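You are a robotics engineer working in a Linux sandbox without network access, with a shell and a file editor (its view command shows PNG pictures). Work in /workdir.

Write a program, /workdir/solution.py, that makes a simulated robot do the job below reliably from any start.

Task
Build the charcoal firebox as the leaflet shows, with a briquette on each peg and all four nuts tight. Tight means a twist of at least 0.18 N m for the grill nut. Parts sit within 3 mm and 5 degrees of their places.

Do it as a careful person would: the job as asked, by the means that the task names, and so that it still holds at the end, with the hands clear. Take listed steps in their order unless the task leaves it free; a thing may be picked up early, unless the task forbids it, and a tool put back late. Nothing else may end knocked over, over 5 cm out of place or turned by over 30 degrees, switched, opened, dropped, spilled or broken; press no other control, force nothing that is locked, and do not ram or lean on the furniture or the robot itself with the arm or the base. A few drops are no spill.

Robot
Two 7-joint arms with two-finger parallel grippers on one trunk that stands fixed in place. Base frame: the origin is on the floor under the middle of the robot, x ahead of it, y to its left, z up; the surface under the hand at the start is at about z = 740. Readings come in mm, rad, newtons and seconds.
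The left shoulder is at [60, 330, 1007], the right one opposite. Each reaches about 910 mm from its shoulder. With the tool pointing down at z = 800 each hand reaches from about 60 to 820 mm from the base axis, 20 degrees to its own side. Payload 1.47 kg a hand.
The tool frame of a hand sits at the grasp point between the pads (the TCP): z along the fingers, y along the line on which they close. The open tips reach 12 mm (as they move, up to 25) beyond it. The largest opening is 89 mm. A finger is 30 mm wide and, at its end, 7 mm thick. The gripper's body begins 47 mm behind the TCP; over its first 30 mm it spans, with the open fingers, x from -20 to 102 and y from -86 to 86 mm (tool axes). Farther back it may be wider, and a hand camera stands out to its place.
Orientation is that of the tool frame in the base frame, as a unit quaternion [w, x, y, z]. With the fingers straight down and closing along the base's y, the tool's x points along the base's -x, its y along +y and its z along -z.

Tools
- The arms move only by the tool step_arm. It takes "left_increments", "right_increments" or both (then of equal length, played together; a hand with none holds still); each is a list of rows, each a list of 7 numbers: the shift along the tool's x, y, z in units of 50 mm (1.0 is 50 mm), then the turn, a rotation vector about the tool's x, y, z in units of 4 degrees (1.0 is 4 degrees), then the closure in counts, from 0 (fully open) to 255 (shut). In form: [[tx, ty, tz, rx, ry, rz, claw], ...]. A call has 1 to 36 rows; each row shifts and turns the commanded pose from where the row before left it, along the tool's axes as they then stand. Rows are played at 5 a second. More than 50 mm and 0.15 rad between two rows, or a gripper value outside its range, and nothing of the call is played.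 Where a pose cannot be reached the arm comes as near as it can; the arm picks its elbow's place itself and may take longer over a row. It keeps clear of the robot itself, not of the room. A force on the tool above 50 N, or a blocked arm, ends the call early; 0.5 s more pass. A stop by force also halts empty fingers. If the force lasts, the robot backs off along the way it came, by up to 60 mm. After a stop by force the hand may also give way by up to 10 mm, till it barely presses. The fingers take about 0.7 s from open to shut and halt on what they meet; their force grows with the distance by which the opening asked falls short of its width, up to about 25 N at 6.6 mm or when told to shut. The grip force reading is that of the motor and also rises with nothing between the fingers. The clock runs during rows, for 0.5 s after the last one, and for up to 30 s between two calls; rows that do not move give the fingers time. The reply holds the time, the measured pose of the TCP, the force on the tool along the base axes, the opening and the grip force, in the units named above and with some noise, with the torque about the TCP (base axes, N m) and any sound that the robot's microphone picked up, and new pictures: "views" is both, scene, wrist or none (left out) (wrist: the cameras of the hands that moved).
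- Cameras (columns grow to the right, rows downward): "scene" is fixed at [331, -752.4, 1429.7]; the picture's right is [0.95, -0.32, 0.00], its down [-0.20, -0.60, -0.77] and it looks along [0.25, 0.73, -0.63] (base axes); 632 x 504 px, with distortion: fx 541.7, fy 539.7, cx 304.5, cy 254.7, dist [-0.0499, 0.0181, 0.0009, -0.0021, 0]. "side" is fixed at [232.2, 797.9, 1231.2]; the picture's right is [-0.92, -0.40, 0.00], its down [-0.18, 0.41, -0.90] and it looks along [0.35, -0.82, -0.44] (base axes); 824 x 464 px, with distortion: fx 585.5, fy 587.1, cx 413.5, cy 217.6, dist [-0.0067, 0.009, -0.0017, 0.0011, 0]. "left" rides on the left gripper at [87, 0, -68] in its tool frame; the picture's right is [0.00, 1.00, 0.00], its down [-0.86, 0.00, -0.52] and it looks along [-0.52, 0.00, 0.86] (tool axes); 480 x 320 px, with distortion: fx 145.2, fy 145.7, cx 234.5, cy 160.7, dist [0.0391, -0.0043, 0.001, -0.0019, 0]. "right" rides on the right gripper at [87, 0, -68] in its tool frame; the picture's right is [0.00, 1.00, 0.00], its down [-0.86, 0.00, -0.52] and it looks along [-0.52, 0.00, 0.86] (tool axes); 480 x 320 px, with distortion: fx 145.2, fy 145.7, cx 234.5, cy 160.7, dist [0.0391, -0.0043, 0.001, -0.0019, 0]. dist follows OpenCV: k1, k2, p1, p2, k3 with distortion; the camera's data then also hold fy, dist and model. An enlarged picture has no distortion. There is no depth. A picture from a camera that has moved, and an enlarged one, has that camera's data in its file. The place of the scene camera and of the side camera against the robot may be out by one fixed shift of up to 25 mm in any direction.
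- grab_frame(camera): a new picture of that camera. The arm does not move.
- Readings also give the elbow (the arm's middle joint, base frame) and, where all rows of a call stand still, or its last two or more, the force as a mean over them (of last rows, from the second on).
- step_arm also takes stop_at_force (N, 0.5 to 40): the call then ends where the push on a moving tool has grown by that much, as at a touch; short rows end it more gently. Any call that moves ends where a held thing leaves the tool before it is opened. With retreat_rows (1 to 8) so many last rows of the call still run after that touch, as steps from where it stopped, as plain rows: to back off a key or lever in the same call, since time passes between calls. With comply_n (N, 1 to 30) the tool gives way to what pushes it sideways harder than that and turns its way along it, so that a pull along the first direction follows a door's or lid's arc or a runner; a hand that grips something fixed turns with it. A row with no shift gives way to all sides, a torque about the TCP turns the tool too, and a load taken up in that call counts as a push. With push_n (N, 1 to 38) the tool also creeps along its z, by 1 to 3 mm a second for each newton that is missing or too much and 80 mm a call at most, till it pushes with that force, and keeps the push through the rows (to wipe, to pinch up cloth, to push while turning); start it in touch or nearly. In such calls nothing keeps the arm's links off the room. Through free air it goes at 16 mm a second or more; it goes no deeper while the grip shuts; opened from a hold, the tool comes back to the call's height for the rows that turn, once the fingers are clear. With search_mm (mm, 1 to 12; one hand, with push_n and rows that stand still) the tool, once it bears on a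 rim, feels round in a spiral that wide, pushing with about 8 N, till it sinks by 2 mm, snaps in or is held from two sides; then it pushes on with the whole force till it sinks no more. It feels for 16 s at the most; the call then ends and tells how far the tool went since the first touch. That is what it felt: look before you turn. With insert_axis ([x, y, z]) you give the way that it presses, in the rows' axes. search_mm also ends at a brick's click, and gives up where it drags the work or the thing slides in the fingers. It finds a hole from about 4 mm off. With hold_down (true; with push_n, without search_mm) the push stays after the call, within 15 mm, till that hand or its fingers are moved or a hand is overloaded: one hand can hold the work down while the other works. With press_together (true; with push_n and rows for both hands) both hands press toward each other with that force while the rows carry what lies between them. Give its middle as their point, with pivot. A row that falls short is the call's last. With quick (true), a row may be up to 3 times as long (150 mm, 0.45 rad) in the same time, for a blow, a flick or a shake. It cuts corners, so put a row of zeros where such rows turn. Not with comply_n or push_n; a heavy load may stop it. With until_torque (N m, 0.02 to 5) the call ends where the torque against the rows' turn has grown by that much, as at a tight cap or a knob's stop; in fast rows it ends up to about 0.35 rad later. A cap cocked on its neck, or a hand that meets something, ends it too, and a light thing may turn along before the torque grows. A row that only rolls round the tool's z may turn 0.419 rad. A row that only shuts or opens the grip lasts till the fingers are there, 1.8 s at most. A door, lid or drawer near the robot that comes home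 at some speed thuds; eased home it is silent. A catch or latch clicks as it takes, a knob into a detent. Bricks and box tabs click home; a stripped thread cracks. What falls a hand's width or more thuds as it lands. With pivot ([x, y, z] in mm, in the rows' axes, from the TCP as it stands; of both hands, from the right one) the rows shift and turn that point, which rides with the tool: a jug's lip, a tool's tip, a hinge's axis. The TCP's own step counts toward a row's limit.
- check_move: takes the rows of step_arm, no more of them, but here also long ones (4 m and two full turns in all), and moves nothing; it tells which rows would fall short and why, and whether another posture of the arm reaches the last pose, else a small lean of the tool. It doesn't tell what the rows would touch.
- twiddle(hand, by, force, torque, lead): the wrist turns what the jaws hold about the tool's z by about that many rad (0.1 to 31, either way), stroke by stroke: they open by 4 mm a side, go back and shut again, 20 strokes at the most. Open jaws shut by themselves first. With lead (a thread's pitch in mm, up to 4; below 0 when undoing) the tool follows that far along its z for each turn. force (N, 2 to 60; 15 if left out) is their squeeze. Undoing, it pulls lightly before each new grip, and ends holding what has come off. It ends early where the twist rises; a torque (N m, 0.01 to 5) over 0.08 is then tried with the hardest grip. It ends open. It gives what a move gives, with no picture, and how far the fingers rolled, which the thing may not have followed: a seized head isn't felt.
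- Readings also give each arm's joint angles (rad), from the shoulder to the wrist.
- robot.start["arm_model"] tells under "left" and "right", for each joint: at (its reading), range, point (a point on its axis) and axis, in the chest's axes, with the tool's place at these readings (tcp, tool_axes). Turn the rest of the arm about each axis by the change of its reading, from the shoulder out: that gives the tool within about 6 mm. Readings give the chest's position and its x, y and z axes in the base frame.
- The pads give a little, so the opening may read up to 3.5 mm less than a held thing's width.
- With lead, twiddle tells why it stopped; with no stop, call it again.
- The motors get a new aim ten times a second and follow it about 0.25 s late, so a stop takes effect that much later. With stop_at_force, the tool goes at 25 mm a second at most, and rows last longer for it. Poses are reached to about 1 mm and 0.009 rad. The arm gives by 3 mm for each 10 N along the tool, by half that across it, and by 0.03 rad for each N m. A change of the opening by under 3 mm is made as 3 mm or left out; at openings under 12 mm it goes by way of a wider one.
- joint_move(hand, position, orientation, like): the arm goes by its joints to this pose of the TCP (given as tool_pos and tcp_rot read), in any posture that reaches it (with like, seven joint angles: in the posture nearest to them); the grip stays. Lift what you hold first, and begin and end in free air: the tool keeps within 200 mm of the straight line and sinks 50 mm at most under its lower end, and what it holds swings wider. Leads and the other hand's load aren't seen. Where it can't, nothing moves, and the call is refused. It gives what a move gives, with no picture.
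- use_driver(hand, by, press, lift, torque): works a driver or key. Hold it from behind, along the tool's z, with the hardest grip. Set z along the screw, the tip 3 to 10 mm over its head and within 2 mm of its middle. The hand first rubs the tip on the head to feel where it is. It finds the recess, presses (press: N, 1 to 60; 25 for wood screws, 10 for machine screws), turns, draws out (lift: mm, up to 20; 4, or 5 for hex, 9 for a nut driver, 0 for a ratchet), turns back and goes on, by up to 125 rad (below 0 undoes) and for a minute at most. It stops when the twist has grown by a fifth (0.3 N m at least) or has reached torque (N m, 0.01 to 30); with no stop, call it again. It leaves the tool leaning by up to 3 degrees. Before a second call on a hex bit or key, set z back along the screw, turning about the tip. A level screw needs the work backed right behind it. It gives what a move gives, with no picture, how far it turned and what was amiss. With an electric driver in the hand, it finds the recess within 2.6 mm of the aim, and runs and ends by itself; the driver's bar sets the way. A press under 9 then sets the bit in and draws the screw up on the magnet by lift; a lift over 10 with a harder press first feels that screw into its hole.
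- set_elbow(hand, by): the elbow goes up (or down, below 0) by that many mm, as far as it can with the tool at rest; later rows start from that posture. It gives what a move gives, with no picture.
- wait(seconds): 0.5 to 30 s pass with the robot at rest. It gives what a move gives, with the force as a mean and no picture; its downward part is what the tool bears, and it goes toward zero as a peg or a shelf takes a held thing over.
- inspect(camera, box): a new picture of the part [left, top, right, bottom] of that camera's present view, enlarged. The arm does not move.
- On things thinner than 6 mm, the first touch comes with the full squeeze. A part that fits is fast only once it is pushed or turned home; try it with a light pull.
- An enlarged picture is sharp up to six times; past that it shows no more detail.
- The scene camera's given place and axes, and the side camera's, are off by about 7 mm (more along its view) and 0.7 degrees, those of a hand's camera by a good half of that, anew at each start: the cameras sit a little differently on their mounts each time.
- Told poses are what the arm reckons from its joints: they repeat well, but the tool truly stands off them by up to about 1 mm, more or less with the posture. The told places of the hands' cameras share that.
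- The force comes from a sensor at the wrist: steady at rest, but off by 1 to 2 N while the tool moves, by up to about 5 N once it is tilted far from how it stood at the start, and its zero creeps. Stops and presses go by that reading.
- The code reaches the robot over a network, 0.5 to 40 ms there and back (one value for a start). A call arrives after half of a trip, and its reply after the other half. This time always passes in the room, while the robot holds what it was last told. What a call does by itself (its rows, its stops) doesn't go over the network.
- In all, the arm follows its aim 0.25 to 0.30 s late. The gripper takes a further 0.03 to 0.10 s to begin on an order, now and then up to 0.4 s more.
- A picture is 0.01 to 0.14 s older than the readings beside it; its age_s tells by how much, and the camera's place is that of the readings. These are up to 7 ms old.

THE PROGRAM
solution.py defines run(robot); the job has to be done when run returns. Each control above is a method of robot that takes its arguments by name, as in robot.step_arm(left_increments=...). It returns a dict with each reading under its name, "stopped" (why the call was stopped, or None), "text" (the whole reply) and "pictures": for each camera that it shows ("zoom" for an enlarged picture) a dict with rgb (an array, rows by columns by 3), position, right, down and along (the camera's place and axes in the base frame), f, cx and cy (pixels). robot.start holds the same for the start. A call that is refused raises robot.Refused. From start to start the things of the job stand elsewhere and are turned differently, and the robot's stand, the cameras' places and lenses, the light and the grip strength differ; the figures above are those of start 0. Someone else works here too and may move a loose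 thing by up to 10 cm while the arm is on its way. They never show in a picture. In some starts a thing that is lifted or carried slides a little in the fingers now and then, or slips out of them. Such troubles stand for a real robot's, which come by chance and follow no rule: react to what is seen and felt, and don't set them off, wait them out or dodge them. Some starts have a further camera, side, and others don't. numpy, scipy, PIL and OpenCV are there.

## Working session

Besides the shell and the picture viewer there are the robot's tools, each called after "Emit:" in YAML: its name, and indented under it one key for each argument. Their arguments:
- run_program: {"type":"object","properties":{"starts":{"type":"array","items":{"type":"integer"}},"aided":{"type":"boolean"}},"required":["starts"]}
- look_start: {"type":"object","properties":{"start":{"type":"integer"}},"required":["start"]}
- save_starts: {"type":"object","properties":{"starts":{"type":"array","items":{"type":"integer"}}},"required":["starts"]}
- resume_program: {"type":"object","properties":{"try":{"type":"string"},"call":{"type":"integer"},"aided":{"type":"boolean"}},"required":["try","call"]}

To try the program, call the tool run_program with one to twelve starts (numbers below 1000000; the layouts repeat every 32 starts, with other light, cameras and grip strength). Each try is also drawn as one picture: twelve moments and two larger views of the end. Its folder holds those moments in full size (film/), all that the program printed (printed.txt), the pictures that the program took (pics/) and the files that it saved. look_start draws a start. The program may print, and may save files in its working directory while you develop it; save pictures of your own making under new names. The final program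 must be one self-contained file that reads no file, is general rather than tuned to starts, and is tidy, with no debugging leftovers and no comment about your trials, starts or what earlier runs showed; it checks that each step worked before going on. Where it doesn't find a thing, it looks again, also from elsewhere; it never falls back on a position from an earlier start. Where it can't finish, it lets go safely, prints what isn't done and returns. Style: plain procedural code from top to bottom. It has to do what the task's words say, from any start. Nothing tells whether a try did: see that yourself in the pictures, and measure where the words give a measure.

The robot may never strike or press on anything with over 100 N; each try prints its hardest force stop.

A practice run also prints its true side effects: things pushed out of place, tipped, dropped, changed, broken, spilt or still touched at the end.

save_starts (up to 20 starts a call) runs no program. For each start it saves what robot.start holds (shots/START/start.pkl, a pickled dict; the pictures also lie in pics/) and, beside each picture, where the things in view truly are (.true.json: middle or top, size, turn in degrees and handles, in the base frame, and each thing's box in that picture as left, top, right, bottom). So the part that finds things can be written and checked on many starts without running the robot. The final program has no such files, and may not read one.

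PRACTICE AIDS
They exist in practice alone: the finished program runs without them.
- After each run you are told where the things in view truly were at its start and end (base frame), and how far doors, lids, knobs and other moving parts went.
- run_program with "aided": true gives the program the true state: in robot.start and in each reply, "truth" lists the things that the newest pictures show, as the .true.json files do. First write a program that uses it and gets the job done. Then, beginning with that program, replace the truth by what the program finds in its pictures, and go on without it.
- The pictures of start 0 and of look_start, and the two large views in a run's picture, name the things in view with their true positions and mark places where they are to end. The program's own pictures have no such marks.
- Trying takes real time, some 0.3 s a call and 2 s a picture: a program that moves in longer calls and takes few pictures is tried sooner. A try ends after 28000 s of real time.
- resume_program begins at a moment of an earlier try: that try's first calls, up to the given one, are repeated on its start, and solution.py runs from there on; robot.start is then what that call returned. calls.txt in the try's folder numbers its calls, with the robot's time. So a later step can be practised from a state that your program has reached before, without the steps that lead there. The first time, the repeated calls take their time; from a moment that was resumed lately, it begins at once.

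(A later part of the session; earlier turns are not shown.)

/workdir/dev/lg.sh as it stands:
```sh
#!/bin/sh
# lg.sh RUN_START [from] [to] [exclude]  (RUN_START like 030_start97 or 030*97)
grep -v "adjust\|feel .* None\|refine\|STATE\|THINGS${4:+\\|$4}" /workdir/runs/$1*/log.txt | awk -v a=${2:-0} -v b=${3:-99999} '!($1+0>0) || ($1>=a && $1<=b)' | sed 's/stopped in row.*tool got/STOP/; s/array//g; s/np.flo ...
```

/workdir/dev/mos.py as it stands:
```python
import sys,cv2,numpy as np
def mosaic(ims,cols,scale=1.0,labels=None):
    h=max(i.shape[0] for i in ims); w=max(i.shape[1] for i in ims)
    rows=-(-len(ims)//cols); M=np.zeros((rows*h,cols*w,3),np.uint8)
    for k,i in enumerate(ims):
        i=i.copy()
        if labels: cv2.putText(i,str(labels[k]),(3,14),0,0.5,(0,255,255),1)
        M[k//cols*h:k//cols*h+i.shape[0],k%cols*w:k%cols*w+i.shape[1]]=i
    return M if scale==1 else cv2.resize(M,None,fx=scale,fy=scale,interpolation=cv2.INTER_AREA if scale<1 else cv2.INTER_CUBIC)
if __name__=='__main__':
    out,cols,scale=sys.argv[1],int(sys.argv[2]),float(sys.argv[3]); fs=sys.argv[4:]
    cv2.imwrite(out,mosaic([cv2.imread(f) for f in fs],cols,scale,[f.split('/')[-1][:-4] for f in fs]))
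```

```bash
cd /workdir && cat src/50_vision.py | sed -n 1,289p; cat dev/dbg.py dev/t21.py
```

```text
# ---------------------------------------------------------------- pictures

CAMERA = frame((87, 0, -68), np.array([[0, -0.8572, -0.515], [1, 0, 0], [0, -0.515, 0.8572]]))
MOUNT = {hand: frame() for hand in HANDS}   # how each camera truly sits, against its told place


def photo(hand, box):
    picture = dict(command("inspect", camera=hand, box=[int(round(b)) for b in box])["pictures"]["zoom"])
    axes = Rotation.from_matrix(np.c_[picture["right"], picture["down"], picture["along"]]).as_matrix()
    picture.update(hand=hand, told=frame(picture["position"], axes), shift=np.zeros(3),
                   hands=[s for h in HANDS for s in placed_solids(screen(opening(h)), tool(h))])
    return developed(picture)


def developed(picture):
    picture["soft"] = cv2.GaussianBlur(np.sqrt(picture["rgb"].astype(np.float32) / 255), (0, 0), 0.8)
    picture["maps"] = {}
    return picture


def photo_of(hand, points, margin=12.0):
    """An enlarged picture that just holds these points."""
    lens = LINK["lenses"][hand]
    seen = apply(inverse(tool(hand) @ CAMERA @ MOUNT[hand]), points)
    depth = seen[:, 2:].clip(20)
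    slopes, pad = seen[:, :2] / depth, margin / depth
    size = vec(480, 320)
    low = ((slopes - pad).min(0) * lens["f"] + (lens["cx"], lens["cy"])).clip(0, size)
    high = ((slopes + pad).max(0) * lens["f"] + (lens["cx"], lens["cy"])).clip(0, size)
    half = size / 2 * np.clip(((high - low) / size).max(), 1 / 6, 1)
    middle = ((low + high) / 2).clip(half, size - half)
    return photo(hand, [*(middle - half), *(middle + half)])


def camera(picture):
    return shifted(picture["told"] @ MOUNT[picture["hand"]], picture["shift"])


def pixels(picture, seen):
    """Where points, given in the camera's frame, show in the picture."""
    return seen[..., :2] / seen[..., 2:].clip(1) * picture["f"] + (picture["cx"], picture["cy"])


def project(picture, points):
    return pixels(picture, apply(inverse(camera(picture)), points))


def inside(picture, uv, border=3):
    height, width = picture["rgb"].shape[:2]
    return (uv[..., 0] > border) & (uv[..., 0] < width - 1 - border) & \
           (uv[..., 1] > border) & (uv[..., 1] < height - 1 - border)


def in_the_way(eye, part, others):
    """Those of the others that may hide some of the part."""
    ray = centre(part) - eye
    near = []
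    for other in others:
        share = np.clip((centre(other) - eye) @ ray / (ray @ ray), 0, 1)
        if np.linalg.norm(eye + share * ray - centre(other)) < other["radius"] + share * part["radius"]:
            near.append(other)
    return near


def visible_edges(part, picture, blockers, every=1):
    """The points of the part's edges that the picture shows, and the edges' directions there."""
    T, edges, eye = part["pose"], part["edges"], camera(picture)[:3, 3]
    own_eye = apply(inverse(T), eye)
    rays = unit(own_eye - edges[:, :3])
    facing = np.sum(edges[:, 6:9] * rays, 1) > 0, np.sum(edges[:, 9:12] * rays, 1) > 0
    shown = np.where(edges[:, 12] > 0, facing[0] ^ facing[1], facing[0] | facing[1])
    edges = edges[shown & (np.abs(np.sum(edges[:, 3:6] * rays, 1)) < 0.985)][::every]
    edges = edges[inside(picture, project(picture, apply(T, edges[:, :3])))]
    edges = edges[~hidden(edges[:, :3], own_eye, part["solids"])]
    points = apply(T, edges[:, :3])
    return edges[~hidden(points + 2.5 * unit(eye - points), eye, blockers)]


def blockers_of(part, picture, parts=()):
    others = without(THINGS, part, *parts, *part.get("members", ())) + without(parts, part)
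    return picture["hands"] + solids_of(in_the_way(camera(picture)[:3, 3], part, others))


def outline(part, picture, edges):
    """Edge points in the camera's frame, their pixels, and the pixel directions across the edges."""
    T = inverse(camera(picture)) @ part["pose"]
    seen = apply(T, edges[:, :3])
    uv = pixels(picture, seen)
    along = unit(pixels(picture, apply(T, edges[:, :3] + 0.1 * edges[:, 3:6])) - uv)
    return seen, uv, along[:, ::-1] * (-1, 1)


def grain(picture, seen):
    """By how much a close view widens the search for edges."""
    return max(1.0, picture["f"] / seen[:, 2].mean() / 2.5)


def nearest_edges(picture, uv, across, reach):
    """How far (pixels) the likeliest edge lies from each point, and how much it counts."""
    steps = np.linspace(-2.5 * reach, 2.5 * reach, max(15, int(5 * reach) | 1))
    contrast = 0
    for aside, sign in itertools.product((-2, 0, 2), (-1, 1)):
        at = (uv + aside * across[:, ::-1] * (1, -1))[:, None] + (steps[:, None] + 0.7 * sign) * across[:, None]
        contrast += sign / 3 * cv2.remap(picture["soft"], at.astype(np.float32), None, cv2.INTER_LINEAR,
                                         borderMode=cv2.BORDER_REPLICATE)
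    size = np.linalg.norm(contrast, axis=2)
    before, here, after = size[:, :-2], size[:, 1:-1], size[:, 2:]
    worth = (here >= before) * (here > after) * (here > 0.008) * here / (here + 0.03) \
        * np.exp(-0.5 * (steps[1:-1] / reach) ** 2)
    best = np.arange(len(uv)), worth.argmax(1)
    fine = 0.5 * (before - after)[best] / np.minimum((before - 2 * here + after)[best], -1e-9)
    return steps[1:-1][best[1]] + fine.clip(-1, 1) * (steps[1] - steps[0]), worth[best]


def doubt(shift, twist, axes=np.eye(3)):
    """The weight of a guessed pose that may be out by so many mm and degrees along these axes."""
    weight = np.zeros((6, 6))
    weight[:3, :3] = axes @ np.diag(np.broadcast_to(shift, 3) ** -2.0) @ axes.T
    weight[3:, 3:] = axes @ np.diag(np.radians(np.broadcast_to(twist, 3)) ** -2.0) @ axes.T
    return weight


def fit(parts, doubts, pictures, reaches=(4, 2.5, 1.5, 1, 1), astray=0.5, mounts=False):
    """Moves the parts till their edges lie on those in the pictures.

    Each camera may stand off its told place by about astray mm; with mounts, the way that the
    cameras sit on the hands is fitted too.
    """
    first_shift, first_mount = 6 * len(parts), 6 * len(parts) + 3 * len(pictures)
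    prior = block_diag(*doubts, *[np.eye(3) / s ** 2 for s in np.broadcast_to(astray, len(pictures))],
                       *[doubt(8, 0.8) if mounts else doubt(1e-4, 1e-4)] * 2)
    moved = np.zeros(len(prior))
    for picture in pictures:
        picture["shift"] = np.zeros(3)
    for reach in reaches:
        slopes, misses, worths = [np.zeros((0, len(prior)))], [np.zeros(0)], [np.zeros(0)]
        for (i, part), (k, picture) in itertools.product(enumerate(parts), enumerate(pictures)):
            edges = visible_edges(part, picture, blockers_of(part, picture, parts))
            if len(edges) < 6:
                continue
            seen, uv, across = outline(part, picture, edges)
            scale = grain(picture, seen)
            miss, worth = nearest_edges(picture, uv, across, reach * scale)
            pull = np.c_[across, -np.sum(across * seen[:, :2], 1) / seen[:, 2]] * picture["f"] / seen[:, 2:]
            push = pull @ camera(picture)[:3, :3].T
            mount = first_mount + 6 * HANDS.index(picture["hand"])
            slope = np.zeros((len(edges), len(prior)))
            slope[:, 6 * i:6 * i + 6] = np.c_[push, np.cross(apply(part["pose"], edges[:, :3]) - centre(part), push)]
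            slope[:, first_shift + 3 * k:first_shift + 3 * k + 3] = -push
            slope[:, mount:mount + 6] = -np.c_[pull, np.cross(seen, pull)]
            slopes.append(slope / scale)
            misses.append(miss / scale)
            worths.append(worth)
        slope, miss, worth = np.concatenate(slopes), np.concatenate(misses), np.concatenate(worths)
        step = np.zeros(len(prior))
        for _ in range(6):
            left = miss - slope @ step
            weight = worth / (1 + (2 * left / reach) ** 2) / reach
            step += np.linalg.solve(slope.T @ (slope * weight[:, None]) + prior,
                                    slope.T @ (weight * left) - prior @ (moved + step))
        moved += step
        for i, part in enumerate(parts):
            R, pivot = turn(step[6 * i + 3:6 * i + 6]), centre(part)
            part["pose"] = frame(pivot + step[6 * i:6 * i + 3] - R @ pivot, R) @ part["pose"]
        for k, picture in enumerate(pictures):
            picture["shift"] = moved[first_shift + 3 * k:first_shift + 3 * k + 3].copy()
        for hand, change in zip(HANDS, step[first_mount:].reshape(2, 6)):
            MOUNT[hand] = MOUNT[hand] @ frame(change[:3], turn(change[3:]))


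def edge_worths(part, picture, edges):
    """How clearly the picture shows an edge at each of these points of the part."""
    if not len(edges):
        return np.zeros(0)
    seen, uv, across = outline(part, picture, edges)
    return nearest_edges(picture, uv, across, grain(picture, seen))[1]


def support(part, pictures):
    """How well the pictures bear out the part's pose, from 0 to 1."""
    worths = [edge_worths(part, p, visible_edges(part, p, blockers_of(part, p))) for p in pictures]
    return np.concatenate([np.zeros(10)] + worths).mean()


def is_there(part, pictures, least=0.42):
    """Whether the part's edges show, and better than those of the firebox that it would hide."""
    worths = [np.full(10, least)]
    for whole, picture in itertools.product([firebox([part]) for _ in named("hearth")], pictures):
        edges = visible_edges(whole, picture, blockers_of(dict(whole, members=whole["members"] + [part]), picture))
        covered = hidden(apply(whole["pose"], edges[:, :3]), camera(picture)[:3, 3], solids_of([part]))
        worths.append(edge_worths(whole, picture, edges[covered]))
    say("there", part["name"], round(support(part, pictures), 2), round(np.concatenate(worths).mean(), 2))
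    return support(part, pictures) > max(0.27, np.concatenate(worths).mean())


def edge_map(picture, slack):
    """For eight directions, how strong an edge runs within slack pixels of each pixel."""
    if slack not in picture["maps"]:
        du, dv = (cv2.Sobel(picture["soft"], -1, *order, scale=0.18) for order in ((1, 0), (0, 1)))
        whole = np.sum(du * du + dv * dv, 2) + 1e-9
        layers = []
        for a in np.arange(8) * np.pi / 8:
            share = np.sum((du * math.cos(a) + dv * math.sin(a)) ** 2, 2) / whole
            layer = (np.sqrt(whole) / (np.sqrt(whole) + 0.04) * share ** 4).astype(np.float32)
            layer = cv2.dilate(layer, cv2.getStructuringElement(cv2.MORPH_ELLIPSE, (2 * slack + 1,) * 2))
            layers.append(cv2.GaussianBlur(layer, (0, 0), 0.5 * slack + 0.3))
        picture["maps"][slack] = np.array(layers)
    return picture["maps"][slack]


def cells(points):
    return np.round((points[..., :2] + (0, 800)) / 2).astype(np.int32).clip(0, 799)


def relief(level):
    """The height of what is known to stand at each spot, in cells of 2 mm."""
    heights = np.full((800, 800), level, np.float32)
    solids = solids_of([part for part in THINGS if part["name"] in KINDS])
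    for _, points in sorted(solids, key=lambda solid: solid[1][:, 2].max()):
        cv2.fillConvexPoly(heights, cv2.convexHull(cells(points)[:, ::-1].copy()), max(level, points[:, 2].max()))
    return heights


def landing(part, shifts, heights):
    """These level shifts of the part, each with the rise or fall that sets it down on the relief."""
    points = apply(part["pose"], part["cloud"][::1 + len(part["cloud"]) // 200])
    points = np.r_[points, (points[::2] + centre(part)) / 2, [min(corners(part), key=lambda corner: corner[2])]]
    inward = (centre(part) - points) * (1, 1, 0)
    at = cells(points + 4 * inward / np.linalg.norm(inward, axis=1, keepdims=True).clip(4) + shifts[:, None])
    return np.c_[shifts[:, :2], (heights[at[..., 0], at[..., 1]] - points[:, 2]).max(1)]


def best_poses(part, poses, shifts, pictures, step, keep=3, most=90, heights=None):
    """Tries each pose with each shift against the pictures' edges; returns the best ones."""
    blockers = [blockers_of(dict(part, pose=poses[0]), picture) for picture in pictures]
    found = []
    for pose in poses:
        trial = dict(part, pose=pose)
        moves = shifts if heights is None else landing(trial, shifts, heights)
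        total, count = np.zeros(len(moves)), np.full(len(moves), 15.0)
        for picture, in_front in zip(pictures, blockers):
            edges = visible_edges(trial, picture, in_front, 1 + len(part["edges"]) // (2 * most))
            if len(edges) < 4:
                continue
            seen, _, across = outline(trial, picture, edges)
            layer = np.round(np.arctan2(across[:, 1], across[:, 0]) * 8 / np.pi).astype(int) % 8
            maps = edge_map(picture, int(np.clip(round(0.5 * step * picture["f"] / seen[:, 2].mean()), 1, 8)))
            uv = pixels(picture, seen + (moves @ camera(picture)[:3, :3])[:, None])
            shown = inside(picture, uv)
            at = np.round(uv * shown[..., None]).astype(int)
            total += np.sum(maps[layer, at[..., 1], at[..., 0]] * shown, 1)
            count += shown.sum(1)
        best = np.argmax(total / count)
        found.append((total[best] / count[best], shifted(pose, moves[best])))
    return [pose for _, pose in sorted(found, key=lambda pair: -pair[0])[:keep]]


def grid(step, *halves):
    """Shifts on a grid that reaches so far to either side along each axis."""
    ranges = [np.arange(-(half // step), half // step + 1) * step for half in halves]
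    return np.stack(np.meshgrid(*ranges), -1).reshape(-1, 3)


def fitted(part, pose, weight, pictures, reaches, astray=0.5):
    """A trial fit of the part from this pose, with how well the pictures bear it out."""
    kept, part["pose"] = part["pose"], pose
    fit([part], [weight], pictures, reaches, astray)
    trial = dict(part, support=support(part, pictures), shifts=[picture["shift"] for picture in pictures])
    part["pose"] = kept
    return trial


def best_of(trials, pictures, bonus=lambda trial: 0.0):
    """The best of the trial fits; the pictures' cameras are put where that fit has them."""
    best = max(trials, key=lambda trial: trial["support"] + bonus(trial))
    for picture, shift in zip(pictures, best["shifts"]):
        picture["shift"] = shift
    return best


def refine(part, weight, poses, pictures, astray=0.5, reaches=(2.5, 1.5, 1, 1)):
    """Fits the part from its pose and from these others, and keeps the fit that is borne out best."""
    trials = [fitted(part, pose, weight, pictures, reaches, astray) for pose in [part["pose"]] + poses]
    best = best_of(trials, pictures, lambda trial: 0.04 * (trial is trials[0]))
    say("refine", part["name"], [(round(float(t["support"]), 2), round(float(gap(t["pose"], trials[0]["pose"])[0]), 1)) for t in trials])
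    part.update(pose=best["pose"], support=best["support"])
    return part["support"]




import pickle, time, traceback, builtins
np.set_printoptions(precision=2,suppress=True,linewidth=200,legacy='1.25')
COUNT=[0]
_command=command
def command(name,**a):
    COUNT[0]+=1
    r=_command(name,**a)
    if r.get('stopped') and 'as much as was asked' not in r['stopped'] and 'twist' not in r['stopped']: say('STOPPED',name,r['stopped'][:200])
    extra=[l for l in r.get('text','').split('\n') if l and not l.startswith(('t:','left_','right_','chest','stopped','fingers rolled','strokes','left joints allow','right joints allow','stops so far'))] if name!='inspect' else []
    if extra: say('TEXT',' / '.join(extra)[:260])
    return r
def say(*a):
    with open('log.txt','a') as f: builtins.print('%4d %6.1f'%(COUNT[0],READING.get('t',0)),*a,file=f)
def print(*a): builtins.print(*a); say('PRINT',*a)
def fmt(T): return '%s tilt %.1f yaw %.1f'%(np.round(T[:3,3],1),angle_between(T[:3,2],UP),heading((turn(-swing(UP,T[:3,2]))@T[:3,:3])[:,0]))
def show(tag,pictures,parts,skip=()):
    ims=[]; keep=list(THINGS); THINGS[:]=without(THINGS,*skip)
    for p in pictures:
        im=(255*(p['rgb'][...,::-1]/255.)**.6).astype(np.uint8).copy()
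        for part in parts:
            e=visible_edges(part,p,blockers_of(part,p,parts))
            for u in project(p,apply(part['pose'],e[:,:3])):
                cv2.circle(im,tuple(np.round(u*16).astype(int)),9,(0,255,0) if part['colour']=='red' else (0,0,255),-1,cv2.LINE_AA,4)
        ims.append(im)
    THINGS[:]=keep
    cv2.imwrite('v%04d_%s.jpg'%(COUNT[0],tag),np.hstack(ims),[1,88])
_IDS={id(v):(n,k) for n,m in KINDS.items() for k,v in m.items() if k in ('edges','solids','corners','cloud','shape','alike') and type(v) is not tuple or k=='shape'}
class _P(pickle.Pickler):
    def persistent_id(self,o): return _IDS.get(id(o))
class _U(pickle.Unpickler):
    def persistent_load(self,i): return KINDS[i[0]][i[1]]
def slim(o):
    if isinstance(o,dict) and 'rgb' in o: return {k:v for k,v in o.items() if k not in ('soft','maps','colours')}
    if isinstance(o,(list,tuple)): return type(o)(slim(v) for v in o)
    if isinstance(o,dict) and "pose" not in o: return {k:slim(v) for k,v in o.items()}
    return o
def save(path,a=()):
    _P(open(path,'wb')).dump(dict(args=slim(a),THINGS=THINGS,HELD=HELD,MOUNT=MOUNT,READING=READING,WOOD=WOOD,CLAW=CLAW,ON_TABLE=ON_TABLE,count=COUNT[0],lenses={h:{q:LINK['lenses'][h][q] for q in ('f','cx','cy')} for h in HANDS}))
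def dump(tag): save('state_%04d.pkl'%COUNT[0]); say('STATE',tag)
def keep(tag,*a): save('case_%04d_%s.pkl'%(COUNT[0],tag),a)
def restore(path):
    D=_U(open(path,'rb')).load()
    for t in D['THINGS']:
        if t['name'] in KINDS: t.update(KINDS[t['name']])
    THINGS[:]=D['THINGS']; MOUNT.update(D['MOUNT']); CLAW.update(D['CLAW']); HELD.update(D['HELD']); WOOD.update(D['WOOD']); ON_TABLE[:]=D['ON_TABLE']; COUNT[0]=D['count']
    LINK['lenses']=D.get('lenses',{h:{'f':145.2,'cx':234.5,'cy':160.7} for h in HANDS})
def recorded(f):
    def g(*a,**k):
        keep(f.__name__,*a); return f(*a,**k)
    return g
for _n in ('locate','check_grip','refit','find_table','calibrate'): globals()[_n]=recorded(globals()[_n])
_take_stock,_do_step,_run,_advance,_draw=take_stock,do_step,run,advance,draw_hearth_near
class Enough(Exception): pass
def take_stock(*a):
    if RESUME: restore(RESUME)
    else:
        _take_stock(*a); dump('stock'); say('THINGS',[(t['name'],np.round(centre(t)).astype(int).tolist()) for t in THINGS])
def do_step(name,place):
    if len(STEPS)-len(steps_left())>=LAST: raise Enough()
    say('STEP',len(STEPS)-len(steps_left()),name)
    return _do_step(name,place)
def advance(name,place):
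    dump('advance '+name); return _advance(name,place)
def draw_hearth_near():
    dump('draw'); return _draw()
import glob
def run(robot):
    robot.start.setdefault('pictures',{})
    try: _run(robot)
    except Enough: pass
    except Exception:
        say(traceback.format_exc()); keep('crash'); builtins.print(traceback.format_exc()[-300:])

import random
def in_slot(p): return p['pose'][2,2]>0.99 and any(misfit(p,b['pose']@s)[0]<6 for b,s in free_slots(p['name'],p))
def drop_test(mode,rng):
    SETBACKS.clear()
    cands=[p for p in loose('side panel','front panel') if in_slot(p) and centre(p)[0]<790]
    part=min(cands,key=lambda p:centre(p)[0]+rng.uniform(0,120)); name=part['name']; goals=ways_back(part)
    plan=plan_move(part,goals); hand=plan['hand']
    pics=examine(hand,part,plan['start']@plan['way']['taking']); plan=plan_move(part,goals,[hand]); take(part,plan,pics)
    if mode=='table':
        spot=free_spot(part)+(rng.uniform(-20,60),rng.uniform(-30,30),0); park(OTHER[hand])
        T=tool(hand); travel({hand:frame((spot[0],spot[1],T[2,3]),rot_z(rng.uniform(-40,40))@rot_x(rng.uniform(-8,8))@T[:3,:3])})
    elif mode=='above': travel({hand:shifted(tool(hand),vec(rng.uniform(-4,4),rng.uniform(-4,4),rng.uniform(-15,40)))})
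    else: travel({hand:shifted(tool(hand),vec(rng.uniform(-40,10),rng.uniform(-30,40),rng.uniform(60,90)))})
    T=tool(hand); play({hand:[frame(T[:3,3],rot_y(rng.uniform(-7,7))@rot_x(rng.uniform(-7,7))@T[:3,:3])]})
    set_opening(hand,30); command('wait',seconds=1.0); HELD.pop(hand); forget(part); say('DROP',mode,name,np.round(centre(part)))
    attempt(rise); attempt(find_again,part)
    for tries in range(7):
        bad=[p for p in loose('side panel','front panel') if not in_slot(p)]
        gone=[n for n in ('side panel','front panel') if missing(n)>0]
        if not bad and not gone: print('RESCUED',mode,name,tries); return True
        dump('rescue')
        if bad: attempt(move,bad[0],ways_back(bad[0]))
        else: attempt(look_everywhere,gone[0])
    print('FAILED',mode,name); return False
def run(robot):
    chest = vec(*robot.start["chest position"]); robot.start.setdefault('pictures',{})
    LINK.update(robot=robot, left=chest + (60, 330, 0), right=chest + (60, -330, 0), lenses=robot.start["pictures"])
    READING.update(robot.start); CLAW.update(left=0.0, right=0.0)
    rng=random.Random(int(sum(robot.start['left_tool_pos'])*10))
    try:
        any(attempt(take_stock,*m) for m in SURVEYS)
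        for mode in MODES:
            if not drop_test(mode,rng): break
    except Exception:
        say(traceback.format_exc()); keep('crash'); builtins.print(traceback.format_exc()[-400:])
```

```bash
cd /workdir && for s in 96 98 101; do echo "== $s"; grep -h "PRINT\|DROP\|plan \|meeting\|off goal\|taken\| find \|Error" runs/041_start$s/log.txt | sed 's/  */ /g' | cut -c1-200 | head -38; done
```

```text
== 96
 13 13.4 find hearth 0.69 0.99 [638.3 12.1 741.3] tilt 0.7 yaw 88.1
 27 40.4 find grill 0.23 0.07 [ 483.1 -125. 759.1] tilt 0.0 yaw 5.8
 27 40.4 find grill 0.81 0.78 [ 697.7 -217.1 759.2] tilt 0.0 yaw 86.1
 27 40.4 find ash pan 0.71 0.86 [ 501.9 -134.2 747.6] tilt 0.0 yaw 5.7
 27 40.4 find grate 0.63 1.0 [ 539.5 -287.2 748.6] tilt 0.4 yaw -3.8
 27 40.4 find briquette 0.77 0.94 [ 629.3 -324.8 747.5] tilt 0.0 yaw 47.8
 27 40.4 find briquette 0.79 0.94 [ 590.9 -387.2 747.5] tilt 0.0 yaw 26.8
 27 40.4 find briquette 0.66 0.97 [ 483.9 -383.7 747.6] tilt 0.0 yaw -6.3
 27 40.4 find briquette 0.74 0.97 [ 735.5 -401.4 747.6] tilt 0.0 yaw 22.0
 27 40.4 find slide 0.73 0.95 [406. 314.6 740.9] tilt 65.0 yaw 27.7
 27 40.4 find nut 0.72 0.96 [514.2 474. 740. ] tilt 0.0 yaw -0.2
 27 40.4 find nut 0.7 0.95 [446.4 32.2 740. ] tilt 0.0 yaw 0.3
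 27 40.4 find nut 0.66 0.99 [500.2 385.8 747.7] tilt 1.6 yaw 0.0
 27 40.4 find nut 0.67 0.98 [600.9 389. 748. ] tilt 2.1 yaw -1.9
 46 78.9 DROP above front panel [619. 309. 838.]
 52 85.9 PRINT RESCUED above front panel 0
 70 110.9 DROP near front panel [611. 317. 924.]
 76 118.3 find front panel 0.51 1.0 [587.8 314.5 752.9] tilt 70.0 yaw 89.7
 76 118.3 find front panel 0.37 0.82 [593.5 331.1 810.2] tilt 72.1 yaw 89.5
 76 118.3 find front panel 0.33 0.59 [593.3 289.1 810.3] tilt 71.9 yaw 90.1
 76 118.3 find front panel 0.28 0.04 [626.6 257.1 766.3] tilt 2.5 yaw -1.7
 76 118.3 find front panel 0.52 0.41 [676. 305.8 759.7] tilt 1.1 yaw 89.8
 76 118.3 find front panel 0.52 1.0 [587.4 314.4 753.9] tilt 71.3 yaw 89.0
 80 154.1 plan front panel left 54.4 19.071067811865476 [646.8 378.2 785.7] tilt 45.2 yaw 176.1 air [648.9 384. 772.2] tilt 89.5 yaw 170.9
 91 171.2 PRINT Trying again, as the front panel cannot pass from hand to hand.
 94 176.6 PRINT Trying again, as the front panel cannot pass from hand to hand.
 96 180.0 PRINT Trying again, as the front panel cannot pass from hand to hand.
 98 183.5 PRINT Trying again, as the front panel cannot pass from hand to hand.
 105 198.4 PRINT Looking again, as the front panel is not where it was.
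 111 203.4 find front panel 0.62 1.0 [584.9 344.8 767.3] tilt 91.0 yaw -91.0
 115 217.3 PRINT Trying again, as no hand gets at the front panel.
 119 223.5 PRINT Trying again, as no hand gets at the front panel.
 123 229.0 plan front panel left 74.2 23.189943640239804 [623.7 405.7 781.2] tilt 49.6 yaw -170.8 air [623.8 412. 766.4] tilt 89.5 yaw -156.2
 134 244.1 PRINT Trying again, as the front panel cannot pass from hand to hand.
 136 247.6 PRINT Trying again, as the front panel cannot pass from hand to hand.
 138 251.1 PRINT Trying again, as the front panel cannot pass from hand to hand.
 140 254.7 PRINT Trying again, as the front panel cannot pass from hand to hand.
 147 270.8 PRINT Looking again, as the front panel is not where it was.
== 98
 14 14.8 find hearth 0.52 0.99 [648.2 53.9 740. ] tilt 0.0 yaw 2.6
 30 44.1 find grill 0.2 0.09 [ 478.9 -106.6 759.3] tilt 0.0 yaw 141.1
 30 44.1 find grill 0.79 0.96 [ 682.7 -137.7 759.3] tilt 0.0 yaw 92.1
 30 44.1 find ash pan 0.57 0.75 [476.4 -81.3 747.7] tilt 0.0 yaw 51.5
 30 44.1 find grate 0.62 0.99 [ 532.8 -224.3 747.7] tilt 0.0 yaw 2.1
 30 44.1 find briquette 0.64 0.97 [ 648.9 -243.9 746.6] tilt 1.7 yaw 22.6
 30 44.1 find briquette 0.65 0.98 [ 610.3 -314.7 747.5] tilt 0.0 yaw 24.8
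 30 44.1 find briquette 0.68 0.99 [ 765.7 -295.9 747.6] tilt 0.0 yaw 3.1
 30 44.1 find briquette 0.69 0.99 [ 529.9 -302.6 747.6] tilt 0.0 yaw 20.4
 30 44.1 find slide 0.75 0.99 [618.5 451.1 749.9] tilt 77.5 yaw -148.1
 30 44.1 find nut 0.67 0.97 [477.2 142.1 740.3] tilt 1.9 yaw -0.2
 30 44.1 find nut 0.67 0.99 [429.8 336.6 740. ] tilt 0.0 yaw 1.2
 30 44.1 find nut 0.62 0.97 [528. 311.7 747.9] tilt 0.0 yaw 2.8
 30 44.1 find nut 0.52 0.9 [515.3 454.5 752.8] tilt 90.0 yaw -173.6
 51 89.8 DROP above front panel [615. 366. 843.]
 57 96.3 find front panel 0.64 1.0 [613.9 373.6 768. ] tilt 89.9 yaw -79.7
 61 118.3 plan front panel left 35.0 19.071067811865476 [517.3 366.8 781.5] tilt 45.1 yaw -82.9 air [511.7 365. 767.8] tilt 89.8 yaw -79.7
 197 290.7 off goal right [516.3 226.1 959. ] tilt 42.6 yaw 9.6 [518.9 226. 956.3] tilt 42.8 yaw 9.6 [0.291, 0.6, 0.644, 1.7, -0.855, 0.269, -1.84]
 223 315.3 PRINT RESCUED above front panel 1
 242 345.0 DROP near front panel [602. 375. 929.]
 248 350.9 find front panel 0.66 1.0 [599.5 380.7 776.9] tilt 107.4 yaw -91.3
 252 365.9 plan front panel left 57.7 19.071067811865476 [571.9 444.8 783.4] tilt 46.8 yaw 171.9 air [576.1 450.6 770.4] tilt 89.1 yaw 161.8
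 264 381.3 PRINT Trying again, as the front panel cannot pass from hand to hand.
 266 384.6 PRINT Trying again, as the front panel cannot pass from hand to hand.
 267 385.6 PRINT Trying again, as the front panel cannot pass from hand to hand.
 268 386.6 PRINT Trying again, as the front panel cannot pass from hand to hand.
 276 397.9 PRINT Looking again, as the front panel is not where it was.
 283 404.1 find front panel 0.67 1.0 [612.9 405.5 767.1] tilt 93.4 yaw -75.6
 287 418.7 plan front panel left 47.3 23.189943640239804 [520. 364.5 782.1] tilt 48.8 yaw 109.9 air [515.1 361.6 767.1] tilt 89.3 yaw 130.1
 299 436.1 PRINT Trying again, as the front panel cannot pass from hand to hand.
 301 440.2 PRINT Trying again, as the front panel cannot pass from hand to hand.
 302 441.1 PRINT Trying again, as the front panel cannot pass from hand to hand.
 303 442.1 PRINT Trying again, as the front panel cannot pass from hand to hand.
 312 460.4 PRINT Looking again, as the front panel is not where it was.
 318 467.2 find front panel 0.66 1.0 [602.2 412.5 769.2] tilt 96.0 yaw -60.1
 322 482.0 plan front panel left 62.5 88.8 [563.1 389. 774.1] tilt 6.5 yaw 109.4 air [563.1 389. 774.1] tilt 6.5 yaw 109.4
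 334 502.4 PRINT Trying again, as the fingers missed the front panel.
 338 506.7 plan front panel left 47.0 19.071067811865476 [532.8 354.7 783.5] tilt 43.1 yaw 113.8 air [527.4 351.3 770.1] tilt 87.9 yaw 116.6
== 101
 12 12.2 find hearth 0.58 0.99 [626.9 73.4 733.4] tilt 0.6 yaw 4.0
 26 39.3 find grill 0.2 0.08 [ 540.6 -114.1 759.1] tilt 0.0 yaw 123.3
 26 39.3 find grill 0.81 0.86 [ 703.2 -145.5 759.4] tilt 0.0 yaw 88.5
 26 39.3 find ash pan 0.61 0.84 [539.9 -93.6 747.8] tilt 0.0 yaw 33.7
 26 39.3 find grate 0.54 1.0 [ 548.9 -222.7 748. ] tilt 0.0 yaw 88.5
 26 39.3 find briquette 0.7 0.99 [ 755.3 -280.2 747.8] tilt 0.0 yaw 22.1
 26 39.3 find briquette 0.71 0.99 [ 526.3 -317.9 747.6] tilt 0.7 yaw 28.1
 26 39.3 find briquette 0.68 0.97 [ 705.6 -352.8 745.1] tilt 18.9 yaw 33.4
 26 39.3 find briquette 0.7 0.93 [ 655.9 -293.8 747.8] tilt 0.0 yaw 19.5
 26 39.3 find slide 0.66 0.92 [491.6 496.1 740.9] tilt 65.0 yaw -12.9
 26 39.3 find nut 0.68 0.97 [441.6 175.5 740.1] tilt 0.0 yaw -0.2
 26 39.3 find nut 0.69 0.98 [482. 380.2 748.1] tilt 0.0 yaw -0.3
 26 39.3 find nut 0.64 0.96 [563.7 410.8 748.1] tilt 0.0 yaw -1.3
 26 39.3 find nut 0.65 1.0 [526.6 277. 748.1] tilt 0.0 yaw -0.1
 47 79.6 DROP above front panel [614. 345. 883.]
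 53 85.7 find front panel 0.61 1.0 [609. 321.7 767.8] tilt 90.0 yaw -101.7
 58 101.3 plan front panel left 33.5 19.071067811865476 [514.4 341.3 780.9] tilt 44.7 yaw -101.7 air [508.8 342.5 767.2] tilt 89.7 yaw -101.9
 74 132.0 off goal right [513.3 214.1 959.5] tilt 42.6 yaw 9.6 [511.6 213.7 956.6] tilt 42.6 yaw 10.0 [0.915, 0.443, -0.024, 1.824, 0.262, 0.138, -2.663]
 149 213.2 PRINT RESCUED above front panel 1
 150 219.4 off goal right [ 310. -510. 1010.] tilt 0.0 yaw 180.0 [ 313.5 -511.2 1010.4] tilt 0.3 yaw -179.9 [-0.201, -0.609, -0.337, 2.428, -0.194, 1.304, -0.429]
 169 243.7 DROP near side panel [634. 361. 925.]
 175 249.7 find side panel 0.47 0.02 [641.4 367.6 752.9] tilt 16.3 yaw -91.2
 187 282.0 find side panel 0.55 0.15 [637.2 357.9 889.2] tilt 90.0 yaw 109.2
 280 462.6 PRINT FAILED near side panel
```

```bash
cd /workdir && N=40 W=170 dev/lg.sh 041_start101 169 281; ls runs/041_start101 | grep -i "case_01[7-9]\|case_02" | head -20
```

```text
 169 243.7 DROP near side panel [634. 361. 925.]
 175 249.7 look around side panel [634.38 361.22 924.75]
 175 249.7 board rack 0.53 [1.8 0.1]
 175 249.7 near side panel 0.13 [667.6 349. 747.9] tilt 2.1 yaw -91.4
 175 249.7 find side panel 0.47 0.02 [641.4 367.6 752.9] tilt 16.3 yaw -91.2
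 187 282.0 look everywhere side panel
 187 282.0 firebox 0.57 [626.1 71.2 740.4] tilt 0.0 yaw -86.3 [0.3 0. ]
 187 282.0 board rack 0.57 [0.6 0. ]
 187 282.0 board board 0.56 [0.2 0. ]
 187 282.0 there ash pan 0.61 0.42
 187 282.0 refit ash pan [0.59, 0.59, 0.61, 0.61, 0.61] [-0.2 0.2 -0. ] [539.7 -93.5 747.7] tilt 0.0 yaw 33.8
 187 282.0 there grate 0.57 0.42
 187 282.0 refit grate [0.56, 0.56, 0.57, 0.56, 0.56] [-0.4 0.2 1.7] [ 548.6 -222.8 749.6] tilt 0.4 yaw 88.6
 187 282.0 there briquette 0.69 0.42
 187 282.0 refit briquette [0.69, 0.69, 0.69, 0.69, 0.69] [0. 0.1 0. ] [ 755.3 -280.2 747.7] tilt 0.0 yaw 22.0
 187 282.0 there briquette 0.7 0.42
 187 282.0 refit briquette [0.7, 0.69, 0.7, 0.7, 0.7] [0.2 0.1 0.1] [ 526.5 -317.9 747.5] tilt 0.7 yaw 28.0
 187 282.0 there briquette 0.7 0.42
 187 282.0 refit briquette [0.7, 0.69, 0.7, 0.69, 0.7] [ 0.1 0.1 -0.2] [ 705.6 -352.6 744.9] tilt 19.3 yaw 33.1
 187 282.0 there briquette 0.7 0.42
 187 282.0 refit briquette [0.7, 0.69, 0.7, 0.69, 0.7] [-0.1 -0. -0. ] [ 655.4 -294.1 747.7] tilt 1.3 yaw 19.6
 187 282.0 there slide 0.62 0.42
 187 282.0 refit slide [0.62, 0.62, 0.62, 0.62, 0.62] [-0.4 -0.1 1.3] [491.3 496. 741.9] tilt 64.3 yaw -13.0
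 187 282.0 there nut 0.68 0.42
 187 282.0 refit nut [0.68, 0.68, 0.68, 0.68, 0.68] [-0.2 -0.1 0.4] [441.2 175.3 740.6] tilt 1.5 yaw 1.1
 187 282.0 there nut 0.69 0.42
 187 282.0 refit nut [0.69, 0.69, 0.69, 0.68, 0.68] [ 1. -2. 1.8] [481.8 379.8 749.8] tilt 1.0 yaw -0.4
 187 282.0 there nut 0.62 0.42
 187 282.0 refit nut [0.62, 0.62, 0.62, 0.62, 0.62] [ 0.9 -1.7 0.7] [563.1 410.8 748.7] tilt 2.1 yaw -0.5
 187 282.0 there nut 0.65 0.42
 187 282.0 refit nut [0.65, 0.65, 0.65, 0.65, 0.65] [ 0.9 -1.6 0.5] [526.4 277.3 748.5] tilt 0.0 yaw -0.3
 187 282.0 near slide 0.19 [569.8 352.7 747.6] tilt 0.0 yaw -91.4
 187 282.0 near slide 0.2 [569.9 352.8 747.7] tilt 0.2 yaw 88.6
 187 282.0 near side panel 0.17 [666.9 348.9 748.1] tilt 1.9 yaw -91.3
 187 282.0 find side panel 0.55 0.15 [637.2 357.9 889.2] tilt 90.0 yaw 109.2
 191 315.4 TEXT right hand out of reach, approached as far as the arm can: row 1
 191 315.4 elbow right [0.51, -0.347, 0.145, 2.22, -0.14, 1.049, 0.707]
 200 323.3 look everywhere side panel
 200 323.3 firebox 0.56 [626. 71.3 740.1] tilt 0.0 yaw -86.4 [0.1 0. ]
 200 323.3 board rack 0.57 [0.4 0. ]
case_0175_around.pkl
case_0187_everywhere.pkl
case_0187_refit.pkl
case_0200_everywhere.pkl
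case_0200_refit.pkl
case_0213_everywhere.pkl
case_0213_refit.pkl
case_0227_everywhere.pkl
case_0227_refit.pkl
case_0240_everywhere.pkl
case_0240_refit.pkl
case_0254_everywhere.pkl
case_0254_refit.pkl
case_0266_everywhere.pkl
case_0266_refit.pkl
case_0280_everywhere.pkl
case_0280_refit.pkl
```

```bash
cd /workdir && cat dev/lib.py dev/e12.py; sed -n 1,40p dev/ed.py
```

```text
import sys,glob,pickle,json,time
sys.path.insert(0,'/workdir/dev')
from mos import mosaic
for _f in sorted(glob.glob("/workdir/src/*.py")): exec(compile(open(_f).read(),_f,'exec'))
np.set_printoptions(precision=2,suppress=True,linewidth=170)
def bright(rgb,g=0.6): return (255*(rgb[...,::-1]/255.)**g).astype(np.uint8)
def overlay(picture,parts,scale=1.0,label=None):
    im=cv2.resize(bright(picture['rgb']),None,fx=scale,fy=scale,interpolation=cv2.INTER_CUBIC)
    for part in parts:
        if not len(part['edges']): continue
        e=visible_edges(part,picture,blockers_of(part,picture,parts))
        for u in project(picture,apply(part['pose'],e[:,:3])):
            cv2.circle(im,tuple(np.round(((u+.5)*scale-.5)*16).astype(int)),9,(0,255,0) if part['colour']=='red' else (0,0,255),-1,cv2.LINE_AA,4)
    if label: cv2.putText(im,label,(3,14),0,0.45,(0,255,255),1)
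    return im
SHOWN=[]
def say(*a): print(*a)
def show(ims,cols=3,out='/workdir/pics/a.png',skip=()):
    if isinstance(ims,str):
        keep=list(THINGS); THINGS[:]=without(THINGS,*skip); SHOWN.extend(overlay(p,out,label=ims) for p in cols); THINGS[:]=keep
    else: cv2.imwrite(out,mosaic(ims,cols))
def fmt(T): return '%s tilt %.1f yaw %.1f'%(np.round(T[:3,3],1),angle_between(T[:3,2],UP),heading((turn(-swing(UP,T[:3,2]))@T[:3,:3])[:,0]))
LINK.update(left=vec(60,330,1007),right=vec(60,-330,1007))
NAMES={'cast iron hearth':'hearth','corner post':'post','draft slide':'slide','fire grate':'grate','hex briquette':'briquette'}
def surveys(): return sorted(glob.glob('/workdir/runs/009_*/survey.pkl')+glob.glob('/workdir/runs/010_*/survey.pkl'))
def load(f):
    D=pickle.load(open(f,'rb')); THINGS.clear()
    for h in HANDS: MOUNT[h]=frame()
    for p in D['survey']+D['cal']: developed(p)
    D['truth']=list({(t['name'],tuple(t['centre'])):dict(t,name=NAMES.get(t['name'],t['name'])) for t in D['truth']}.values())
    D['start']=f.split('start')[-1].split('/')[0]
    return D
def truthcal(D):
    H=[t for t in D['truth'] if t['name']=='hearth'][0]
    h=thing('hearth',frame((*H['centre'][:2],740),rot_z(H['yaw'])))
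    for p in D['cal']+D['survey']: p['shift']=np.zeros(3)
    fit([h],[doubt((30,30,.5),(.1,.1,10))],D['cal'],(16,12,8,6,4,2.5,1.5,1,1),mounts=True)
    return h,H
def ortho(pics,z=748,step=2.0,box=(230,1000,-620,760)):
    x,y=np.meshgrid(np.arange(box[1],box[0],-step),np.arange(box[3],box[2],-step),indexing='ij')
    P=np.stack([x,y,np.full_like(x,z)],-1); best=np.full(x.shape,1e9); out=np.zeros(x.shape+(3,),np.uint8)
    for p in pics:
        uv=project(p,P).astype(np.float32); d=np.linalg.norm(P[...,:2]-camera(p)[:2,3],axis=2); ok=inside(p,uv)&(d<best)
        out[ok]=cv2.remap(bright(p['rgb']),uv,None,cv2.INTER_LINEAR)[ok]; best[ok]=d[ok]
    return out
class _U(pickle.Unpickler):
    def persistent_load(self,i): return KINDS[i[0]][i[1]]
def keep(*a): pass
def case(f):
    D=_U(open(glob.glob(f if f[0] in './' else '/workdir/runs/'+f)[0],'rb')).load(); ON_TABLE[:]=D.get('ON_TABLE',True); THINGS[:]=D['THINGS']; HELD.clear(); HELD.update(D['HELD']); MOUNT.update(D['MOUNT']); READING.clear(); READING.update(D['READING']); WOOD.update(D['WOOD']); CLAW.update(D['CLAW']); LINK['lenses']=D['lenses']
    for t in THINGS:
        if t['name'] in KINDS: t.update(KINDS[t['name']])
    for a in D['args']:
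        if isinstance(a,list):
            for p in a:
                if isinstance(p,dict) and 'rgb' in p: developed(p)
    return D['args']
from lib import *
part,pics=case('035_start112/case_0506_refit.pkl')
t=time.time(); print(refit(part,pics),time.time()-t, len(RESCUES['side panel']),len(TAKEOVERS))
print([(p['name'],np.round(centre(p))) for p in loose('side panel','front panel')], np.round(corners(part)[:6]))
t=time.time(); plan=plan_rescue(part,HANDS); print(time.time()-t)
def tell(plan):
    if plan:
        w=plan['way']; print(plan['cost'],plan['hand'],plan['opening'],w['width'],fmt(plan['start']@w['taking']@frame(R=DOWN)),w['holding'][:3,2:].T,gap(w['holding'],w['taking']))
    else: print(None)
tell(plan)
for p in loose('front panel'): forget(p)
tell(plan_rescue(part,HANDS))
for spot in ((400,0),(700,-200),(820,100)):
  for R in (rot_x(90),rot_z(70)@rot_x(-90)):
    part['pose']=resting(part['name'],R,vec(*spot),TABLE); plan=plan_rescue(part,HANDS); tell(plan)
    if plan:
        h=plan['hand']; part.update(grip=inverse(plan['way']['holding']),width=plan['way']['width']); HELD[h]=part
        t=time.time(); m,hold,goal=plan_meeting(h,ways_back(part)); print('   meet',round(time.time()-t,1),fmt(m@frame(R=DOWN)),fmt(m@part['grip']@hold@frame(R=DOWN)),hold[:3,2:].T); HELD.clear()
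import re
def sub(f,a,b):
    f=_f(f); s=open(f).read(); assert s.count(a)==1,(f,a,s.count(a)); open(f,'w').write(s.replace(a,b))
def _f(f):
    import glob; return glob.glob('/workdir/src/%s*'%f)[0]
def func(f,name,new):
    f=_f(f); s=open(f).read(); m=re.search(r'^def %s\(.*?(?=^\S|\Z)'%name,s,re.S|re.M); assert m,(f,name)
    open(f,'w').write(s[:m.start()]+(new.strip('\n')+'\n\n\n' if new else '')+s[m.end():])
```

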